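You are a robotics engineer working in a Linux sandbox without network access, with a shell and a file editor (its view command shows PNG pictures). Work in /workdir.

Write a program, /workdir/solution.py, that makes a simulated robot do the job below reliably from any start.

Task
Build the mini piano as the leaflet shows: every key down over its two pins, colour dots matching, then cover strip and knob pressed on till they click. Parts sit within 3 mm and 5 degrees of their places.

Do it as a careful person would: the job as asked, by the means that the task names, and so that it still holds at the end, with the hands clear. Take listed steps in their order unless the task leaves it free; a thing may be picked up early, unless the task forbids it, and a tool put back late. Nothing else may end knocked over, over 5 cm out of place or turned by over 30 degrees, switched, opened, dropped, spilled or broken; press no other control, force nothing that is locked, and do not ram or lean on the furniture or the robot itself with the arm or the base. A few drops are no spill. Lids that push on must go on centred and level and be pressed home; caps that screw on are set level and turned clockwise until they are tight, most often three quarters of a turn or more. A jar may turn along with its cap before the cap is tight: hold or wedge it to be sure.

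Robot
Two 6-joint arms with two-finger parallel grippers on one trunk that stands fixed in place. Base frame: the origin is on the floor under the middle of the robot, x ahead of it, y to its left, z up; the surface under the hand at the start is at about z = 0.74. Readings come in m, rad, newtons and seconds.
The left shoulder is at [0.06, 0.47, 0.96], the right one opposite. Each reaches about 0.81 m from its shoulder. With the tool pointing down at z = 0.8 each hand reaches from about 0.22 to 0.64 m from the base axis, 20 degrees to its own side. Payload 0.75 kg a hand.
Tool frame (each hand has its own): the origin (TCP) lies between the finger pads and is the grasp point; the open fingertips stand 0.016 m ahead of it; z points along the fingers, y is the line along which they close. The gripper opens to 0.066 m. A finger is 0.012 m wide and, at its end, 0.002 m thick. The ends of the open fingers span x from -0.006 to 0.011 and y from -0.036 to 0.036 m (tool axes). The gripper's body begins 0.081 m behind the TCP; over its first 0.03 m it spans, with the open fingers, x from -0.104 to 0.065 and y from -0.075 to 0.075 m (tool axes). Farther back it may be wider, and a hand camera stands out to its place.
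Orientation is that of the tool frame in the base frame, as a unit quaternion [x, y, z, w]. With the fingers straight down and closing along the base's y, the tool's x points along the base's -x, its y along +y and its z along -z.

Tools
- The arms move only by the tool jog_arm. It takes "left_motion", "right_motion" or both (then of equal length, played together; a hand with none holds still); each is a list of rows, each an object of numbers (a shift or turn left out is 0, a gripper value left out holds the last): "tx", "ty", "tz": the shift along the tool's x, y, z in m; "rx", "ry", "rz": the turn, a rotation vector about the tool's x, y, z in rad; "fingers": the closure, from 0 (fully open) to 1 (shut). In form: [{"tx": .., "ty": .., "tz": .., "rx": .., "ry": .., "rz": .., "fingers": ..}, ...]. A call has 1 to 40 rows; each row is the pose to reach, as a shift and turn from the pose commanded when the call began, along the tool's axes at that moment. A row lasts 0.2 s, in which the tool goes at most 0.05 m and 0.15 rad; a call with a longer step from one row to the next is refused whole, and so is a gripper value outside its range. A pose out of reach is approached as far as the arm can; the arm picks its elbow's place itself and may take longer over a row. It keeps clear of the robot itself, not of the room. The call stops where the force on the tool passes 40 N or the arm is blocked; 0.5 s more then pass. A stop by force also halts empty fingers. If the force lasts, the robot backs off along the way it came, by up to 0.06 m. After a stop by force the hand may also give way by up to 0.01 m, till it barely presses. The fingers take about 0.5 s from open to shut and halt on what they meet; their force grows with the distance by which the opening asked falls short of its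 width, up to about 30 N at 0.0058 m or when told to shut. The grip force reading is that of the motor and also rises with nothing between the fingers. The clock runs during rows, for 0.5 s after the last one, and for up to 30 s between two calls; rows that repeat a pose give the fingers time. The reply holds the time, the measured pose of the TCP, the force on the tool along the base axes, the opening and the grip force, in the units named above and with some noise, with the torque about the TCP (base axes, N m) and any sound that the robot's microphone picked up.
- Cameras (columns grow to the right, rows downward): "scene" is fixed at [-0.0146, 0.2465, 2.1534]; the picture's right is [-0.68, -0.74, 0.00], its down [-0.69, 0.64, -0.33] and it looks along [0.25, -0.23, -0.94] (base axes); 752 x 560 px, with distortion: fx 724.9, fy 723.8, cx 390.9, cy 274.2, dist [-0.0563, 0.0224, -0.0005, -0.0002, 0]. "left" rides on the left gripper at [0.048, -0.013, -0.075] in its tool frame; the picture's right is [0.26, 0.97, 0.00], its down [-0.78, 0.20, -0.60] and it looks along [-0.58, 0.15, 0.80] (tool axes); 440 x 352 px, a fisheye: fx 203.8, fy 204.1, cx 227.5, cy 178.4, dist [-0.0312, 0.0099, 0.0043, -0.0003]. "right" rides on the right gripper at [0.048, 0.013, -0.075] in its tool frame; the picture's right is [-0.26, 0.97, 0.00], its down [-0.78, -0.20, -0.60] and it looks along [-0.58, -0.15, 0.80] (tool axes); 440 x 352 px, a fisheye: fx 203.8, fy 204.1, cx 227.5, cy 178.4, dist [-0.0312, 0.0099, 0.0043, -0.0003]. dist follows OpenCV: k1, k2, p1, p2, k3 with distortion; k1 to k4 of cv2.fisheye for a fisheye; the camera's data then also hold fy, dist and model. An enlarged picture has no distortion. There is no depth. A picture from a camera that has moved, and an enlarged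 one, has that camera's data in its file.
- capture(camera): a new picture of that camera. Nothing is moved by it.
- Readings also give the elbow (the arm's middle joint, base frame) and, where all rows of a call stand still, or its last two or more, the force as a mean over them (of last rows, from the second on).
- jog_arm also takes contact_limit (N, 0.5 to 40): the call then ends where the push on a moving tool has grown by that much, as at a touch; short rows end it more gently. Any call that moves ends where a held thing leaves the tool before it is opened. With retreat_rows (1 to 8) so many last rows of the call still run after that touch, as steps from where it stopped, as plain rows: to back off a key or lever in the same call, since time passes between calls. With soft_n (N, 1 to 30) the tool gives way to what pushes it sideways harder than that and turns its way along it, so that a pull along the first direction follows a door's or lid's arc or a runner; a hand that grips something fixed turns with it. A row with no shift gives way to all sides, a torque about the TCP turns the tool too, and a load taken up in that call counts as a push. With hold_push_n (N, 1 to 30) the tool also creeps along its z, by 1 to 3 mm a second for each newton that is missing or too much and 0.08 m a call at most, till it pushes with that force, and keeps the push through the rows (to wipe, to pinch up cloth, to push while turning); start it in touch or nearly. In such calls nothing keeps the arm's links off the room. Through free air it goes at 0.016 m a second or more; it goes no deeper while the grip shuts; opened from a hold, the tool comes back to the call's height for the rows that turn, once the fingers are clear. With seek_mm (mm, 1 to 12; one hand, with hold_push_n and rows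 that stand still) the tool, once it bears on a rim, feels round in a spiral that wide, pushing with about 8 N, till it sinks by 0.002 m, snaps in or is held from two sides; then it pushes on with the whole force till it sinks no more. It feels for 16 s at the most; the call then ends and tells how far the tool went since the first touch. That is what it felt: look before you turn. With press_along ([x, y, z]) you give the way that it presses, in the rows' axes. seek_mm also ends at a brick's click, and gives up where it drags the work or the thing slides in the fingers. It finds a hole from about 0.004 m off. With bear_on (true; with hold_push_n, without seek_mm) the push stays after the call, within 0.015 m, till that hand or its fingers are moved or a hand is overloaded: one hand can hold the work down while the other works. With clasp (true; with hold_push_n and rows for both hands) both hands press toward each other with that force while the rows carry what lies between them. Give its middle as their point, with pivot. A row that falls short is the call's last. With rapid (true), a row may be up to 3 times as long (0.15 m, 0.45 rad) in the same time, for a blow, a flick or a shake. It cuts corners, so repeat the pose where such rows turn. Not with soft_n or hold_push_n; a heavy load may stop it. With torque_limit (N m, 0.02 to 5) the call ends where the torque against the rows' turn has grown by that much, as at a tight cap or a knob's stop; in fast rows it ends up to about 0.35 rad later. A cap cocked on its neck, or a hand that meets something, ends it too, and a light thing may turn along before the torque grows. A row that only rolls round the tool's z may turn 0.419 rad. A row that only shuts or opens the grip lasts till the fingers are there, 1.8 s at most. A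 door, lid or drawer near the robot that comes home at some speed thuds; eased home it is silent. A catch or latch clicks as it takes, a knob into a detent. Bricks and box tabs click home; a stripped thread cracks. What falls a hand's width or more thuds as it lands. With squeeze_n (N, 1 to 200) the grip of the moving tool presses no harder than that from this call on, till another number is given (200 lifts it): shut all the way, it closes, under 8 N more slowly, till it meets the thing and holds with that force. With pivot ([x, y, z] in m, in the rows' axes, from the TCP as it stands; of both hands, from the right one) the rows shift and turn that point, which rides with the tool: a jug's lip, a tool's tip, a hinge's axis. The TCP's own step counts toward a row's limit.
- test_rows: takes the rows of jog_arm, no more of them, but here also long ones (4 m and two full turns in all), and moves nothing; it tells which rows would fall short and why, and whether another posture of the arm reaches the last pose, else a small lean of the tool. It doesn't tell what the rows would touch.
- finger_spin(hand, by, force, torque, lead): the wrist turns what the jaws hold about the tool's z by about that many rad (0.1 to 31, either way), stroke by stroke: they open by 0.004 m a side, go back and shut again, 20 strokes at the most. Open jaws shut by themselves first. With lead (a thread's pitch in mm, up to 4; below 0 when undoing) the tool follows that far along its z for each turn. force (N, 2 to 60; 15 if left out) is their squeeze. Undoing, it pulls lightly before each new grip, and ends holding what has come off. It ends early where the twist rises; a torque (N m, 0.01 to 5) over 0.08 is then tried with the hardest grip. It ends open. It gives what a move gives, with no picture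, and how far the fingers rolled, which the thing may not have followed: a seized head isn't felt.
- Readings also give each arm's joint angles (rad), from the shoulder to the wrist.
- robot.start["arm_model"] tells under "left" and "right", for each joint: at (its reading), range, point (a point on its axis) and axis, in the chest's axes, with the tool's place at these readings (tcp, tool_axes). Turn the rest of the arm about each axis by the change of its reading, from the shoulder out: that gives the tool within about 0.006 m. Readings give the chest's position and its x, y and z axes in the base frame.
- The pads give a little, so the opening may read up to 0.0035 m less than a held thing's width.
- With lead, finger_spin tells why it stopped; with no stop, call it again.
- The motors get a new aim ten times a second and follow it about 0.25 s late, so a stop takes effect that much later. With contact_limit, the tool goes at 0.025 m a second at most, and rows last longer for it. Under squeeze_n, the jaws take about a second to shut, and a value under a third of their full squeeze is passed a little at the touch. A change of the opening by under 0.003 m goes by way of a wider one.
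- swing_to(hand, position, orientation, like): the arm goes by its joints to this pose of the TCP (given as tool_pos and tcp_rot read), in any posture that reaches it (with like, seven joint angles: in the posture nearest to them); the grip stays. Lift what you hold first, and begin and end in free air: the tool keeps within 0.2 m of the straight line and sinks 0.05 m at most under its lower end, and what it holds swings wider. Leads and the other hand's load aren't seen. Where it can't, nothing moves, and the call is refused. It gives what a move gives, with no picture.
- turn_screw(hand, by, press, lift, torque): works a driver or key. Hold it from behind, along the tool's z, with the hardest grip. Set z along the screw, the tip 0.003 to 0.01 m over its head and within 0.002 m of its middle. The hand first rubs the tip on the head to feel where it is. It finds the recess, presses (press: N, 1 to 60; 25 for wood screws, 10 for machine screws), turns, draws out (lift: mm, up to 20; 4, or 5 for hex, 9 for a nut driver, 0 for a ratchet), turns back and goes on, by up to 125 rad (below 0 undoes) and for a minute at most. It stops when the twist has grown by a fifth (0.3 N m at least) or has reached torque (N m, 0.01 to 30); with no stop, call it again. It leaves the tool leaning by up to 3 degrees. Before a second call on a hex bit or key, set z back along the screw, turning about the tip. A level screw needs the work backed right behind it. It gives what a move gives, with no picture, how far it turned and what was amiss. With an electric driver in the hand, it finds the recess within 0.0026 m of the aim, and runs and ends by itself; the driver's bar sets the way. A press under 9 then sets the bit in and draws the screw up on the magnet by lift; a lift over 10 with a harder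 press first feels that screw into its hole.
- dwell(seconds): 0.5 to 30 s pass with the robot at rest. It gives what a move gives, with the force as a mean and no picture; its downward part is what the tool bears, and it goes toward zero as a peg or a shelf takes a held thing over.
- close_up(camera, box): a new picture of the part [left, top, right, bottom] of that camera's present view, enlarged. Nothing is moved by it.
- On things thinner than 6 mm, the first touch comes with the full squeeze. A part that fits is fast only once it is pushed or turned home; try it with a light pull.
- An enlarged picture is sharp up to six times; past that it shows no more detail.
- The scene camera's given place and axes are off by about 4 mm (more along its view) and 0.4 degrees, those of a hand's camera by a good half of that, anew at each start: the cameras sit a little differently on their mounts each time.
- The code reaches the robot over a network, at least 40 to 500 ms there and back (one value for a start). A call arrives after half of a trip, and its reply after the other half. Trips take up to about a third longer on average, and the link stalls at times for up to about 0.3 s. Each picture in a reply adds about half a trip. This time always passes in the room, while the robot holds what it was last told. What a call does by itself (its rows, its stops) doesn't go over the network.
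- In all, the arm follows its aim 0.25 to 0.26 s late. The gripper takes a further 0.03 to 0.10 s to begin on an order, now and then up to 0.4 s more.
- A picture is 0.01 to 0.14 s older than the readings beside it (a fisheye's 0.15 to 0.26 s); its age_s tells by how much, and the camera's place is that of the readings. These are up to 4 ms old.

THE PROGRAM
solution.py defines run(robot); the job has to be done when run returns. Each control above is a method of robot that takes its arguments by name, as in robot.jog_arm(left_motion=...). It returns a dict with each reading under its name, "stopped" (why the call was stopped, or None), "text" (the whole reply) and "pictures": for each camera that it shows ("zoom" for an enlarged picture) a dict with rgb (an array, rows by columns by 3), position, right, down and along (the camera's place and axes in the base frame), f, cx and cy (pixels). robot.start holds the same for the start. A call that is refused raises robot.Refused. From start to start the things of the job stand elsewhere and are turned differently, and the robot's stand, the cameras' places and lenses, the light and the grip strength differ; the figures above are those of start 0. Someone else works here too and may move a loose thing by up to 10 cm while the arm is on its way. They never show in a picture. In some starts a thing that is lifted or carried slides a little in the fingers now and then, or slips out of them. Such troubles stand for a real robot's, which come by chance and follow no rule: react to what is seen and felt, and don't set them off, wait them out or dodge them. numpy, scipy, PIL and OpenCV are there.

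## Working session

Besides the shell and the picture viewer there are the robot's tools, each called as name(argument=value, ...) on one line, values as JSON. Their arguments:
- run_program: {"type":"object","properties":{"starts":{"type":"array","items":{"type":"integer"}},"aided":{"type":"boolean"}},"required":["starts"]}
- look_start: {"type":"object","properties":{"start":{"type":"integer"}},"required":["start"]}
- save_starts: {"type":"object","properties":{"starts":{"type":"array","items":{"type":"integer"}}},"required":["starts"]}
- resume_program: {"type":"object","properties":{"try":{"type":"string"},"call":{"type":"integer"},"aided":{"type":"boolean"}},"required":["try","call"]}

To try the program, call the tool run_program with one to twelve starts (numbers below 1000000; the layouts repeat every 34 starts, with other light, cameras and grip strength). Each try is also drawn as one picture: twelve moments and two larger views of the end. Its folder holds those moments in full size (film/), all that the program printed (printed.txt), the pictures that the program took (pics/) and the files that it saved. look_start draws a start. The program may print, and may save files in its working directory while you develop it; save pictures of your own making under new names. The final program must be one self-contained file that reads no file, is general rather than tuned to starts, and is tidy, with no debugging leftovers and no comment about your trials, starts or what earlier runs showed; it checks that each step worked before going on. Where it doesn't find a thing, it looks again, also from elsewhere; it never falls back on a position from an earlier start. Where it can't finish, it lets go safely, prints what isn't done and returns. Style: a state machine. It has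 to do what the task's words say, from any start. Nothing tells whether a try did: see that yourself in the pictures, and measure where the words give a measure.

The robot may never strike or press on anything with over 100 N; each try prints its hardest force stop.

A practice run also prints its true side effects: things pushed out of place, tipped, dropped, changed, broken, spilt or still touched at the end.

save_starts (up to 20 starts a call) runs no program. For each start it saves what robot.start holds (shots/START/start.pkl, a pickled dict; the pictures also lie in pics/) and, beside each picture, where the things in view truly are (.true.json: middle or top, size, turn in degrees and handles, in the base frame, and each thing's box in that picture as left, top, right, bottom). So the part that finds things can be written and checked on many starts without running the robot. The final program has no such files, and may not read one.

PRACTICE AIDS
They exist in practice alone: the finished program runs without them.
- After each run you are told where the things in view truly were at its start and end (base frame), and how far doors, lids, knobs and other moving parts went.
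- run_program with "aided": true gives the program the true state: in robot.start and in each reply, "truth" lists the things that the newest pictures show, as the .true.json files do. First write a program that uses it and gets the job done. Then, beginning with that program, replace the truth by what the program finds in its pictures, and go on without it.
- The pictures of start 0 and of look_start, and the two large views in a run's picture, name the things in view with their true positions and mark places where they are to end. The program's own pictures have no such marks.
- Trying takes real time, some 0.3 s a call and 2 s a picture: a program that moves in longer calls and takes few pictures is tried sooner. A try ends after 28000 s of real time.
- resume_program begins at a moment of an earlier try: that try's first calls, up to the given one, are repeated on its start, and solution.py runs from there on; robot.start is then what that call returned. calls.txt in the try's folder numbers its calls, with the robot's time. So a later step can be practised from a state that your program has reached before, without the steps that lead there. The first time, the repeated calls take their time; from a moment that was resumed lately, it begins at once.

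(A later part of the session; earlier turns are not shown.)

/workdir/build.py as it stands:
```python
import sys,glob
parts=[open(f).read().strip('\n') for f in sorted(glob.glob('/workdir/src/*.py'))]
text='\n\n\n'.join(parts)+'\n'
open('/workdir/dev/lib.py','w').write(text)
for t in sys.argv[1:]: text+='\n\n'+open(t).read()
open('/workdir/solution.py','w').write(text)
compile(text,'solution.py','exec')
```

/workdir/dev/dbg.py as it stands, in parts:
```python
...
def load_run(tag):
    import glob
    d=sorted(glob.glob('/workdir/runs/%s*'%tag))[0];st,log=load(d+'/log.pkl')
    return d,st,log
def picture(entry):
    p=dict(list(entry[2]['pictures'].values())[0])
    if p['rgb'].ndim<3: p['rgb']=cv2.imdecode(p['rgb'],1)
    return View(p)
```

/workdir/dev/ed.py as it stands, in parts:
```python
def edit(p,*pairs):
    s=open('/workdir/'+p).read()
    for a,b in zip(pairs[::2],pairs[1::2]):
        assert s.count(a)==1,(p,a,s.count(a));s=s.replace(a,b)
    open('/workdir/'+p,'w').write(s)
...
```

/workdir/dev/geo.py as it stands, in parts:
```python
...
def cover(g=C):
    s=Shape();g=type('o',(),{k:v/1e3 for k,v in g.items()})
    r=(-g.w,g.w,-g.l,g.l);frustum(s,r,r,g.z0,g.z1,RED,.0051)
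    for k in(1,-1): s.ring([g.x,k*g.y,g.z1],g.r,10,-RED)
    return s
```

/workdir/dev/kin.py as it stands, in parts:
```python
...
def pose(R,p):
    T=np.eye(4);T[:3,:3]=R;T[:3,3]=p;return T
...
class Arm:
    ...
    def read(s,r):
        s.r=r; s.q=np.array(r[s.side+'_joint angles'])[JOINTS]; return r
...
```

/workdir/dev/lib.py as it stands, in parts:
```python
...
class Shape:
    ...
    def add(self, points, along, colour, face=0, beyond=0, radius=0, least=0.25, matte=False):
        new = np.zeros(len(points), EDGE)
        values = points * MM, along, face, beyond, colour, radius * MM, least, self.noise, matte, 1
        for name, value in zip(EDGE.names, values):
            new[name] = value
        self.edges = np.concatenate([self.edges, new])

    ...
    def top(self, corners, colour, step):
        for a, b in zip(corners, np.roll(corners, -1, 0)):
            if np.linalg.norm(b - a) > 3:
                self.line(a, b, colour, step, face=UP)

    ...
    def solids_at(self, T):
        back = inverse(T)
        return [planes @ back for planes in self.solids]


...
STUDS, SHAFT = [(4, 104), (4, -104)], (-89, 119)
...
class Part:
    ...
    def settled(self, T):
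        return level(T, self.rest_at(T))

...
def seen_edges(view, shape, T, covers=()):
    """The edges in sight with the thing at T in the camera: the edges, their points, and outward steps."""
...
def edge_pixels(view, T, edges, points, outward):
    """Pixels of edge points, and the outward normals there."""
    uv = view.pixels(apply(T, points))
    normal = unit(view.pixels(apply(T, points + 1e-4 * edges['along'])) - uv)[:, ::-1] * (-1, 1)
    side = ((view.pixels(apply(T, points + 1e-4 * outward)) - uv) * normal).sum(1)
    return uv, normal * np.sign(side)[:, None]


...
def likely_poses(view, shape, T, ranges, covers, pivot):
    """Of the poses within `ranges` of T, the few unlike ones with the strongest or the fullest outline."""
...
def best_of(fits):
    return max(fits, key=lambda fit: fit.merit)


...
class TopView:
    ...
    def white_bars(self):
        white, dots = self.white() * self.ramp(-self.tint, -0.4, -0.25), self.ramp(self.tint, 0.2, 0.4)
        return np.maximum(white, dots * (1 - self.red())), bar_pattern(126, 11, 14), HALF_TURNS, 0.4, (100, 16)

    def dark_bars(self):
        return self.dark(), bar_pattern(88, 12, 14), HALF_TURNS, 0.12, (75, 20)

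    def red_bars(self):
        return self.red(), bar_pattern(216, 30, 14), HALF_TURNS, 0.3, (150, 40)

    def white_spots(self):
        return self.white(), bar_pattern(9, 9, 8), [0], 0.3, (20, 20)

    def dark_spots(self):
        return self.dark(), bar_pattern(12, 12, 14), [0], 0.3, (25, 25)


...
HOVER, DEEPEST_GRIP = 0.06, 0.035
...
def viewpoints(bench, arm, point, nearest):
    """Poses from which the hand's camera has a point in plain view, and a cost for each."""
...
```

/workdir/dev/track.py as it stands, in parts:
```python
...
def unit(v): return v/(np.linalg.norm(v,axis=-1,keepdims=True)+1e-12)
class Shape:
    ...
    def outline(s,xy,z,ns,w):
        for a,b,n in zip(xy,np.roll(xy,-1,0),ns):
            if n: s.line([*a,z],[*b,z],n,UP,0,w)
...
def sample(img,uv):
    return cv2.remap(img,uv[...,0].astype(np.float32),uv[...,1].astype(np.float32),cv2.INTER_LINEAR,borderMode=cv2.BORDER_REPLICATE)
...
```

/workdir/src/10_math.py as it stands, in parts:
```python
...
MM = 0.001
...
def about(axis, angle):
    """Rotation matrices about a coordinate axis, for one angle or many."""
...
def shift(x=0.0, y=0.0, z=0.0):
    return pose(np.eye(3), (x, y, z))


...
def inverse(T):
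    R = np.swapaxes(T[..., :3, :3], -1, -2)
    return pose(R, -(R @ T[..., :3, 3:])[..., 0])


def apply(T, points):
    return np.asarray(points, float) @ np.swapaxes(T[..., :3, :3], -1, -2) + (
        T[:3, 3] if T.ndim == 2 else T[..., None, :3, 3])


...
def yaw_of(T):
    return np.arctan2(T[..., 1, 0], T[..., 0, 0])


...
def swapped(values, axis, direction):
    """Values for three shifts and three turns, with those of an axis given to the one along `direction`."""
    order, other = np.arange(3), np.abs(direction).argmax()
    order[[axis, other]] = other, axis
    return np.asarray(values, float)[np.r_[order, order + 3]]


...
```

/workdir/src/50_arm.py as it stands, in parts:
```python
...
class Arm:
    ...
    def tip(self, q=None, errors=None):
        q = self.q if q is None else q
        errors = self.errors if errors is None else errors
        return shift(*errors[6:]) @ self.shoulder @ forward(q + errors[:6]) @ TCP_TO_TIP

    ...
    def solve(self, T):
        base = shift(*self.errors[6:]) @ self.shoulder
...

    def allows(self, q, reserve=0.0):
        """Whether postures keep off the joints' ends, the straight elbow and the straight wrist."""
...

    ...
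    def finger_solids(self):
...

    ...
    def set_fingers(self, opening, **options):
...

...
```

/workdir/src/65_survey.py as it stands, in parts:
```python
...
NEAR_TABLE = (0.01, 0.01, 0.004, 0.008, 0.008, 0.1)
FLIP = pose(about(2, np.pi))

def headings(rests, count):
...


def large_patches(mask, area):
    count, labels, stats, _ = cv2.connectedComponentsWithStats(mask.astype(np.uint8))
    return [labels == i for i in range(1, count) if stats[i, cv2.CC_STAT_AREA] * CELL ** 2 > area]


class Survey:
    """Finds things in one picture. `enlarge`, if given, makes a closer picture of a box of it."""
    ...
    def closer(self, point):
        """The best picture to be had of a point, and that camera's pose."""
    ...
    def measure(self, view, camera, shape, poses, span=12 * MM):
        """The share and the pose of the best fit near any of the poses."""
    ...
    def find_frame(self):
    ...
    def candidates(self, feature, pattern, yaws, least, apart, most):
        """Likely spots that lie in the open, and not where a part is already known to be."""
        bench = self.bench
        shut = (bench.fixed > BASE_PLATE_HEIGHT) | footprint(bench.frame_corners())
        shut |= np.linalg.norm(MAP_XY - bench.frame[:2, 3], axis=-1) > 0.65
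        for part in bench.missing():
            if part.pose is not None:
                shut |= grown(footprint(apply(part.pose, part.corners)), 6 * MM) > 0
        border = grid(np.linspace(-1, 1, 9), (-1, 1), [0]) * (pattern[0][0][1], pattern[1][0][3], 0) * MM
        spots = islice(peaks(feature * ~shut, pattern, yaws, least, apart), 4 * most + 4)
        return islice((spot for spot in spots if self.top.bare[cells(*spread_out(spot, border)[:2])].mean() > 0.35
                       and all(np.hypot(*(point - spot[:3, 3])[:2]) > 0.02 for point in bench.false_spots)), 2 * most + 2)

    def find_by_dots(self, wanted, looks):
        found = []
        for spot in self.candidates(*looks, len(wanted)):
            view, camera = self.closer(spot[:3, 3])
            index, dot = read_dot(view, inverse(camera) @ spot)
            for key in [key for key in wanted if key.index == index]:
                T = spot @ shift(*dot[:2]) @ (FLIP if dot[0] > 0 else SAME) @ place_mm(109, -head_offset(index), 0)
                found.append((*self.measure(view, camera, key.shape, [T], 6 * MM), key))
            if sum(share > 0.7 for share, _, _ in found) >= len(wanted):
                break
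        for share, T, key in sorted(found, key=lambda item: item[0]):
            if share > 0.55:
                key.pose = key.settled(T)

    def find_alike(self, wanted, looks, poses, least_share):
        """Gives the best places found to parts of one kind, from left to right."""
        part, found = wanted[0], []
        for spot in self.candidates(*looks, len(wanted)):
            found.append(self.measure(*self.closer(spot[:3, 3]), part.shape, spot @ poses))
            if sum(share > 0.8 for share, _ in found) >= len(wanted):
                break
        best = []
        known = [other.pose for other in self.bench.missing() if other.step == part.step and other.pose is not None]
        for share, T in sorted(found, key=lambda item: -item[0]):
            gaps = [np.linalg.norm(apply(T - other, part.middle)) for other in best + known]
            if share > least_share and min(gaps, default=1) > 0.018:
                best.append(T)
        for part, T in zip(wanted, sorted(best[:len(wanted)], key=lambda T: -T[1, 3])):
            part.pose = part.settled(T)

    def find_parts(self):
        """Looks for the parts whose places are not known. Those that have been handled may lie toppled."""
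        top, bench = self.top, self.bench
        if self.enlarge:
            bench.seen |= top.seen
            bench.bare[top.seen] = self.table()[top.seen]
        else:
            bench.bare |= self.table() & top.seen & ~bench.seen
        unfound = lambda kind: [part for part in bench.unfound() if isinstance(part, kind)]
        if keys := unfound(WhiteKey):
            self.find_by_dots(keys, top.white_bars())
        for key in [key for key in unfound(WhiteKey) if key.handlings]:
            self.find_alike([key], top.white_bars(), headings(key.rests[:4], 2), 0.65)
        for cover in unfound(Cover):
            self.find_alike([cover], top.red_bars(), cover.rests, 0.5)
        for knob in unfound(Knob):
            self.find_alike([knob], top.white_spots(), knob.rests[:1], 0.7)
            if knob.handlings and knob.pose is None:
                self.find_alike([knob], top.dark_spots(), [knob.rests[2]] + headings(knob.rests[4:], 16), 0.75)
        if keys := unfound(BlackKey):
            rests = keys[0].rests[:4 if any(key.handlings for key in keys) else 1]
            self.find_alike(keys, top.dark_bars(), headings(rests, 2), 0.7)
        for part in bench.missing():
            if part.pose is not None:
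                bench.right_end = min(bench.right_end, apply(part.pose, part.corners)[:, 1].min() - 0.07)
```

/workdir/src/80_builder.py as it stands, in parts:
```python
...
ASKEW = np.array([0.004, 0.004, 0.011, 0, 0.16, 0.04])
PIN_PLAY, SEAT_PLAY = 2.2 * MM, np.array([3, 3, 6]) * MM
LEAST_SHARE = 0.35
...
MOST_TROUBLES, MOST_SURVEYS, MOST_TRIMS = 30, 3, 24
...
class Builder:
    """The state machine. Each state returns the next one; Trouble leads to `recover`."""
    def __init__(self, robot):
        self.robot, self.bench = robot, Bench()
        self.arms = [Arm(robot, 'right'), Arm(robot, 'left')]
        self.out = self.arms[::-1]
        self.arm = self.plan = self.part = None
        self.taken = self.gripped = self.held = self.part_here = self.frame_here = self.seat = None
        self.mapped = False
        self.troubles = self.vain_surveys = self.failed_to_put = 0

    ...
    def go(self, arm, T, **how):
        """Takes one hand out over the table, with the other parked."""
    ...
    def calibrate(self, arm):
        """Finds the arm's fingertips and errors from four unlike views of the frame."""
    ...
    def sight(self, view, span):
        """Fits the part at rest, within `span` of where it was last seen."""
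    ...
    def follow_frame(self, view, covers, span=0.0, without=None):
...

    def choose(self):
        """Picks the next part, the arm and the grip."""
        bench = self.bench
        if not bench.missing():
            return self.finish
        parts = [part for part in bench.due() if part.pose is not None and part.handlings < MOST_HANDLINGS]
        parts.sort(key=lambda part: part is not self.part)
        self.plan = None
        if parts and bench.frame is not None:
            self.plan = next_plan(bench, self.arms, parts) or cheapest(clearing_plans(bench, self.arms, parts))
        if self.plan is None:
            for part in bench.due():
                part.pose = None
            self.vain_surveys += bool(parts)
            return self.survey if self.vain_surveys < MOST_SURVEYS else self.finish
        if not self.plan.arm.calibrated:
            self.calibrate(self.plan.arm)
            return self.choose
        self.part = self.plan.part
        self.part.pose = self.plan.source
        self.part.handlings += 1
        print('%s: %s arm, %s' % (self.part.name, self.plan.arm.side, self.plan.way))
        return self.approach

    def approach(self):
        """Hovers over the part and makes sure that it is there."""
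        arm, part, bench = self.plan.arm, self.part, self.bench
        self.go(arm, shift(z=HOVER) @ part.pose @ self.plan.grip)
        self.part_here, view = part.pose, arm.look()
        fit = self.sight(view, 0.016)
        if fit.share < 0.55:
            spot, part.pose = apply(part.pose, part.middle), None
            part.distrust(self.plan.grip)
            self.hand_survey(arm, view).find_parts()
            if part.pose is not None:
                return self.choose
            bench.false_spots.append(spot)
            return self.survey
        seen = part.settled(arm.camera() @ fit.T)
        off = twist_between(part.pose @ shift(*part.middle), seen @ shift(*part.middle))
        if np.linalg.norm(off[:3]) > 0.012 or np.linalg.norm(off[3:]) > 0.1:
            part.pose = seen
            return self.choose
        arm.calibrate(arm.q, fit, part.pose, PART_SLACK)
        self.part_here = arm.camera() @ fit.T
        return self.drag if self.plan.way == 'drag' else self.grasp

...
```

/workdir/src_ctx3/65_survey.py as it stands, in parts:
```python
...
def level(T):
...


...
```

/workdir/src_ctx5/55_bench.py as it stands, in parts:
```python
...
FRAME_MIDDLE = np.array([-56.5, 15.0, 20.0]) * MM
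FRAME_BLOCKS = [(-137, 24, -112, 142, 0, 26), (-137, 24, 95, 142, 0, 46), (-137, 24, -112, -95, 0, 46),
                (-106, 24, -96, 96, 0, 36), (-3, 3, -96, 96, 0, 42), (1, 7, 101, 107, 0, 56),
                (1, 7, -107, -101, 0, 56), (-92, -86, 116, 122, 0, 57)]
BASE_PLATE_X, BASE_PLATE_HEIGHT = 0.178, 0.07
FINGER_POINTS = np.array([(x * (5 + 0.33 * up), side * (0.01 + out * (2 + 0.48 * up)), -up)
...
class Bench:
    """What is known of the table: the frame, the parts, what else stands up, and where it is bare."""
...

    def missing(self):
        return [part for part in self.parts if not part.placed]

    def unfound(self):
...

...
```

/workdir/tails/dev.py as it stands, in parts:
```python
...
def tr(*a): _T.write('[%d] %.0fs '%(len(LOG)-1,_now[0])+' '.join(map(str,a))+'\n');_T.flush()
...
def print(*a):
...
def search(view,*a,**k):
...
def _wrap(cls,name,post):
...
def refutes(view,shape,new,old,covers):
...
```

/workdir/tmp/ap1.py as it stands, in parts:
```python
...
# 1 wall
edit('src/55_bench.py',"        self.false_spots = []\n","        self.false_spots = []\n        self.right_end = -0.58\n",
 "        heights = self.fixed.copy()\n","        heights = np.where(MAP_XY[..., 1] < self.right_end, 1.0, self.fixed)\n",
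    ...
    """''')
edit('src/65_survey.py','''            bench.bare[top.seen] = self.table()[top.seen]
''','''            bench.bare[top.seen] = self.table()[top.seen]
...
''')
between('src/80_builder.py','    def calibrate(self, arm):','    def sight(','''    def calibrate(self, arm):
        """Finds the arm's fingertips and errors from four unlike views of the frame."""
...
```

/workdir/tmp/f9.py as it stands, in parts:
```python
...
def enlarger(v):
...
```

View /workdir/tmp/a.png

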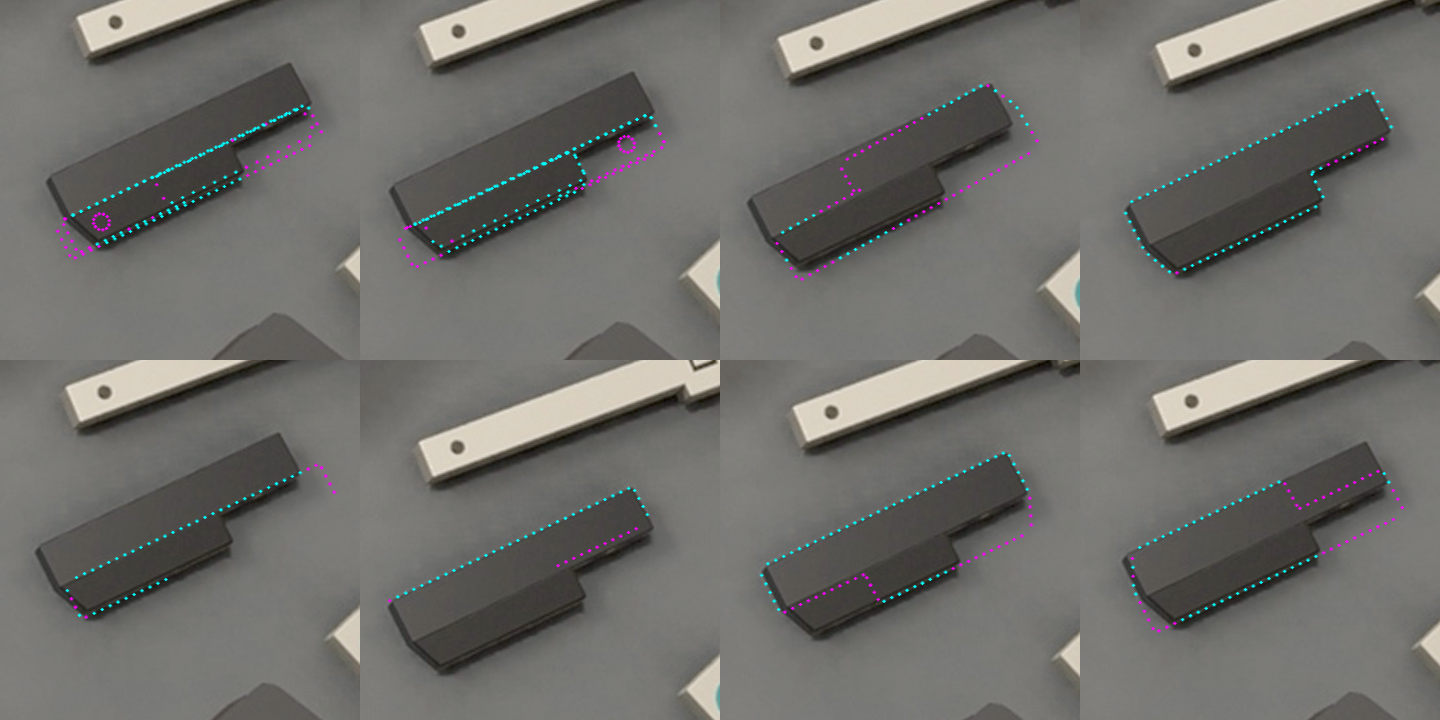

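```bash
cd /workdir && cat > tmp/e.py <<'E'
import sys; sys.path.insert(0,'/workdir/dev')
from ed import *
edit('src/55_bench.py',
'''FRAME_BLOCKS = [(-137, 24, -112, 142, 0, 26), (-137, 24, 95, 142, 0, 46), (-137, 24, -112, -95, 0, 46),
                (-106, 24, -96, 96, 0, 36), (-3, 3, -96, 96, 0, 42), (1, 7, 101, 107, 0, 56),
                (1, 7, -107, -101, 0, 56), (-92, -86, 116, 122, 0, 57)]
''','''FRAME_BLOCKS = ([(-137, 24, -112, 142, 0, 6), (-137, 24, 95, 142, 0, 46), (-137, 24, -112, -95, 0, 46),
                 (-137, -125, -96, 96, 0, 26), (15, 24, -96, 96, 0, 36)]
                + [(x - 9, x + 9, -96, 96, 0, 20) for x in (0, -65, -103)]
                + [(x - 2, x + 2, -90, 90, 0, top) for x, top in ((0, 42), (-65, 30), (-103, 30))]
                + [(x - 3, x + 3, y - 3, y + 3, 0, 57) for x, y in STUDS + [SHAFT]])
''')
edit('src/65_survey.py',
'''    def find_alike(self, wanted, looks, poses, least_share):
        """Gives the best places found to parts of one kind, from left to right."""
''','''    def find_alike(self, wanted, looks, least_share, *lies):
        """Gives the best places found to parts of one kind, from left to right.

        Each of the `lies` lists poses, about a spot, with much the same outline.
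        """
''',
'''            found.append(self.measure(*self.closer(spot[:3, 3]), part.shape, spot @ poses))
''','''            view, camera = self.closer(spot[:3, 3])
            found.append(max((self.measure(view, camera, part.shape, spot @ poses) for poses in lies),
                             key=lambda item: item[0]))
''',
"top.white_bars(), headings(key.rests[:4], 2), 0.65)","top.white_bars(), 0.65, *fallen_key(key))",
"top.red_bars(), cover.rests, 0.5)","top.red_bars(), 0.5, cover.rests)",
"top.white_spots(), knob.rests[:1], 0.7)","top.white_spots(), 0.7, knob.rests[:1])",
"top.dark_spots(), [knob.rests[2]] + headings(knob.rests[4:], 16), 0.75)","top.dark_spots(), 0.75, knob.rests[2:3], headings(knob.rests[4:], 16))",
'''            rests = keys[0].rests[:4 if any(key.handlings for key in keys) else 1]
            self.find_alike(keys, top.dark_bars(), headings(rests, 2), 0.7)
''','''            lies = fallen_key(keys[0]) if any(key.handlings for key in keys) else [headings(keys[0].rests[:1], 2)]
            self.find_alike(keys, top.dark_bars(), 0.7, *lies)
        for part in [part for part in bench.unfound() if part.handlings and self.enlarge]:
            self.find_on_piano(part)
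''',
'''def large_patches''','''def fallen_key(key):
    """The poses of a key on its sole or top, and those on its sides."""
    return headings(key.rests[0:4:2], 2), headings(key.rests[1:4:2], 2)


def large_patches''',
'''    def find_parts(self):
''','''    def find_on_piano(self, part):
        """Looks for a fallen part on or against the frame, by the edges that the piano does not account for."""
        bench, middle = self.bench, self.bench.frame @ shift(*FRAME_MIDDLE)
        view, camera = self.closer(middle[:3, 3])
        piano = inverse(camera) @ self.measure(view, camera, bench.piano(), [bench.frame])[1]
        uv, normal = edge_pixels(view, piano, *seen_edges(view, bench.piano(), piano))
        novel = np.ones(view.size[::-1], np.float32)
        cv2.polylines(novel, (uv[:, None] + normal[:, None, ::-1] * [(-6, 6), (6, -6)]).round().astype(int), False, 0, 3)
        most = 0.35
        for T in middle @ headings(part.rests[[0, 2, 4]] if isinstance(part, Knob) else part.rests[:4], 12):
            near, far = (swapped(ranges, 2, T[2, :3]) for ranges in ((0.004, 0.004, 0, 0, 0, 0.06), (0.16, 0.16, 0, 0, 0, 0.2)))
            for guess in likely_poses(self.view, part.shape, inverse(self.camera) @ T, far, (), part.middle):
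                fit = search(view, part.shape, inverse(camera) @ self.camera @ guess, near, swapped(ON_PIANO, 2, T[2, :3]))
                share = fit.share and np.mean(fit.matched * sample(novel, fit.uv[None])[0])
                if share > most and not bench.is_false(apply(camera @ fit.T, part.middle)):
                    most, part.pose = share, camera @ fit.T
        self.most = most

    def find_parts(self):
''',
"FLIP = pose","ON_PIANO = (0.01, 0.01, 0.002, 0.1, 0.1, 0.1)\nFLIP = pose",
'''                       and all(np.hypot(*(point - spot[:3, 3])[:2]) > 0.02 for point in bench.false_spots)), 2 * most + 2)
''','''                       and not bench.is_false(spot[:3, 3])), 2 * most + 2)
''')
edit('src/55_bench.py','''    def missing(self):''','''    def is_false(self, spot):
        return any(np.hypot(*(point - spot)[:2]) < 0.02 for point in self.false_spots)

    def missing(self):''')
edit('src/80_builder.py',
"PIN_PLAY, SEAT_PLAY","FALLEN = np.array([0.01, 0.01, 0.006, 0.35, 0.35, 0.08])\nPIN_PLAY, SEAT_PLAY",
"        self.mapped = False\n","        self.mapped, self.fallen = False, []\n",
'''        bench = self.bench
        for look in self.looks():
''','''        bench = self.bench
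        self.fallen = [part for part in bench.unfound() if part.handlings]
        for look in self.looks():
''',
'''            return self.finish
        parts = [part''','''            return self.finish
        self.fallen = [part for part in self.fallen if part.pose is not None]
        if self.fallen and bench.frame is not None:
            return self.inspect
        parts = [part''',
'''    def choose(self):
''','''    def inspect(self):
        """Takes a close look at a part that was lost: it may lie askew on other things, or have dropped into its seat."""
        bench, part = self.bench, self.fallen.pop()
        middle = apply(part.pose, part.middle)
        arm, T, cost = min(((arm, *viewpoints(bench, arm, middle, 0.17)) for arm in self.arms),
                           key=lambda item: item[2].min())
        if np.isinf(cost.min()):
            return self.choose
        self.calibrate(arm)
        self.go(arm, T[cost.argmin()])
        self.part, self.part_here, self.frame_here = part, part.settled(part.pose), bench.frame
        view, covers = arm.look(), arm.finger_solids()
        if np.linalg.norm(middle - apply(bench.frame, FRAME_MIDDLE)) < 0.16:
            covers += bench.empty_frame.solids_at(self.follow_frame(view, [], 0.012).T)
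        to_camera = inverse(arm.camera()) @ self.frame_here @ inverse(bench.frame)
        ray = unit(self.robot.start['pictures']['scene']['position'] - middle)
        ranges, rise = swapped(FALLEN, 2, part.pose[2, :3]), middle[2] - apply(self.part_here, part.middle)[2]
        askew = best_of(search(view, part.shape, to_camera @ shift(*ray * (height - rise)) @ part.pose, ranges,
                               ranges / 1.5, covers) for height in np.arange(0.006, 0.05, 0.012))
        flat = self.sight(view, 0.016)
        if askew.share > 0.5 and refutes(view, part.shape, askew, flat, covers):
            part.pose = inverse(to_camera) @ askew.T
            off = apply(inverse(bench.frame) @ part.pose - part.seat, part.holes)
            part.placed = not part.clicks and np.all(np.abs(off) < SEAT_PLAY)
        elif flat.share > 0.55 or rise < 5 * MM:
            part.pose = self.part_here
        else:
            part.pose = None
            bench.false_spots.append(middle)
            return self.survey
        return self.choose

    def choose(self):
''',
"        seen = part.settled(arm.camera() @ fit.T)\n","        seen = level(arm.camera() @ fit.T, shift(*-part.pose[:2, 3]) @ part.pose)\n")
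E
python3 tmp/e.py && cat > tails/inject.py <<'E'
_rng=[None];_seen=set()
_lu=Builder.line_up
@functools.wraps(_lu)
def line_up(s):
    a,p,b=s.arm,s.part,s.bench
    if _rng[0] is None: _rng[0]=np.random.default_rng(int(abs(s.robot.start['pictures']['scene']['f'])*1000))
    r=_rng[0]
    if id(p) not in _seen:
        _seen.add(id(p))
        if r.random()<(.75 if p.step in (3,4) else .45):
            far=r.random()<.6
            for k in range(20):
                G=shift(*r.uniform(-1,1,2)*(.03,.06)*far,HOVER+r.uniform(0,.02)*far)@s.plan.goal@inverse(s.held)@pose(about(2,r.uniform(-.8,.8)*far))
                if a.allows(a.solve(G),1): break
            s.go(a,G);T=inverse(b.frame)@a.tip()@s.held
            a.set_fingers(a.opening+.004);s.robot.dwell(seconds=.5);a.set_fingers(0);a.look()
            tr('@@ drop',p.name,T[:3,3]*1e3,'%.2f'%yaw_of(T));s.troubles-=1
            return s.recover
    return _lu(s)
Builder.line_up=line_up
_wrap(Survey,'find_on_piano',lambda s,e,p,part:tr(' on piano %.2f'%s.most,None if part.pose is None else ((inverse(s.bench.frame)@part.pose)[:3,3]*1e3,part.pose[2,:3],yaw_of(part.pose))))
_wrap(Builder,'inspect',lambda s,e,p:tr(' inspected',s.part.placed,None if s.part.pose is None else ((inverse(s.bench.frame)@s.part.pose)[:3,3]*1e3,s.part.pose[2,:3]*10)))
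_looks=Builder.looks
def looks(s):
    g=_looks(s)
    return islice(g,2) if _seen else g
Builder.looks=looks
MOST_SURVEYS=1;MOST_TROUBLES=6
_fi=Builder.finish
@functools.wraps(_fi)
def finish(s):
    if s.bench.missing() and s.held is None:
        a=s.arms[0];T,c=viewpoints(s.bench,a,apply(s.bench.frame,FRAME_MIDDLE),.2);s.go(a,T[c.argmin()]);a.look();tr('@@ cam',a.camera().ravel().tolist())
    tr('@@ placed',[int(p.placed) for p in s.bench.parts])
    return _fi(s)
Builder.finish=finish
SNAP=[]
_fop=Survey.find_on_piano
def fop(s,part):
    SNAP.append((s.view.index,len(LOG),s.bench.frame,[p.placed for p in s.bench.parts],s.bench.parts.index(part)));pickle.dump(SNAP,open('snap.pkl','wb'));return _fop(s,part)
Survey.find_on_piano=fop
E
python3 build.py tails/dev.py tails/inject.py && cat > tmp/x.py <<'E'
import sys,time; sys.path.insert(0,'/workdir/dev')
from dbg import *
# treat one seated key as 'fallen' in a recorded picture
d,st,log=load_run('023_start96');idx=[i for i,e in enumerate(log) if e[0]=='capture' and e[1]['camera']=='scene'];v=picture(log[[i for i in idx if i>431][0]])
exec(open('tmp/f9.py').read().split('ims=[]')[1].split('_m=')[0])
B=Bench()
for p in B.parts[:9]: p.placed=True
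S=Survey(B,v,v.T,[],enlarger(v));print(S.find_frame())
for k in (4,8):
    p=B.parts[k];p.placed=False;t=time.time();S.find_on_piano(p);p.placed=True
    print(p.name,S.most,None if p.pose is None else (inverse(B.frame)@p.pose)[:3,3]*1e3,p.seat[:3,3]*1e3,time.time()-t)
import resource;print(resource.getrusage(0).ru_maxrss/1e3)
E
OMP_NUM_THREADS=1 python3 tmp/x.py; cat tmp/smoke2.py | tail -22
```

```text
True
black key 0.72289157 [ -21.3 -165.2   47.8] [  0.  -50.4  19.6] 15.76641297340393
green key 0.699187 [ -59.4 -152.    46.4] [ 0.  16.8 19.6] 18.302897453308105
200.224
        return f
S.MOST_MISS=9
r=R();B=S.Builder(r)
for e in log:
    if e[0]=='capture': break
    [a.read(e[2]) for a in B.arms]
B.scene_survey().find_frame() or sys.exit('no frame');B.scene_survey().find_parts()
for a in B.arms: a.calibrated=True
S.Arm.posture=lambda s,T:s.solve(T) if s.allows(s.solve(T)) else s.q+.01
F=S.Fit.__init__;keep=[p.pose for p in B.bench.parts];FR=B.bench.frame
for good in (True,False):
  def init(s,*a,**k):
    F(s,*a,**k);s.share=.9 if good else .1
  S.Fit.__init__=init
  for name in sys.argv[1:]:
    r.i=66
    P=B.bench.parts[0];P.placed=False;P.handlings=0;[setattr(p,'pose',k) for p,k in zip(B.bench.parts,keep)];B.bench.frame=FR;B.part=None
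    B.choose();B.arm=B.plan.arm;B.out=[B.arm];B.arm.read(log[66][2] if 'right_joint angles' in log[66][2] else log[67][2])
    B.taken=B.arm.q;B.held=B.gripped=S.inverse(B.plan.grip);B.part_here=B.part.pose;B.frame_here=B.bench.frame;B.seat=B.part.seat
    try: x=getattr(B,name)();print(good,name,'->',x and x.__name__)
    except S.Trouble as e: print(good,name,'Trouble',e)
    except Exception: traceback.print_exc()
```

```bash
cd /workdir; ls; wc -l src/*.py; free -m; nproc
```

```text
build.py
dev
pics
runs
shots
solution.py
src
src_ctx3
src_ctx5
src_ctx6
src_ctx8
src_run021
src_run023
start0
tails
tmp
   119 src/10_math.py
    41 src/20_camera.py
   207 src/30_shapes.py
   159 src/35_parts.py
   149 src/40_tracker.py
   110 src/45_finder.py
   250 src/50_arm.py
   119 src/55_bench.py
   197 src/60_planner.py
   173 src/65_survey.py
    41 src/70_moves.py
   504 src/80_builder.py
  2069 total
               total        used        free      shared  buff/cache   available
Mem:            3984         342        3439          13         425        3642
Swap:              0           0           0
2
```

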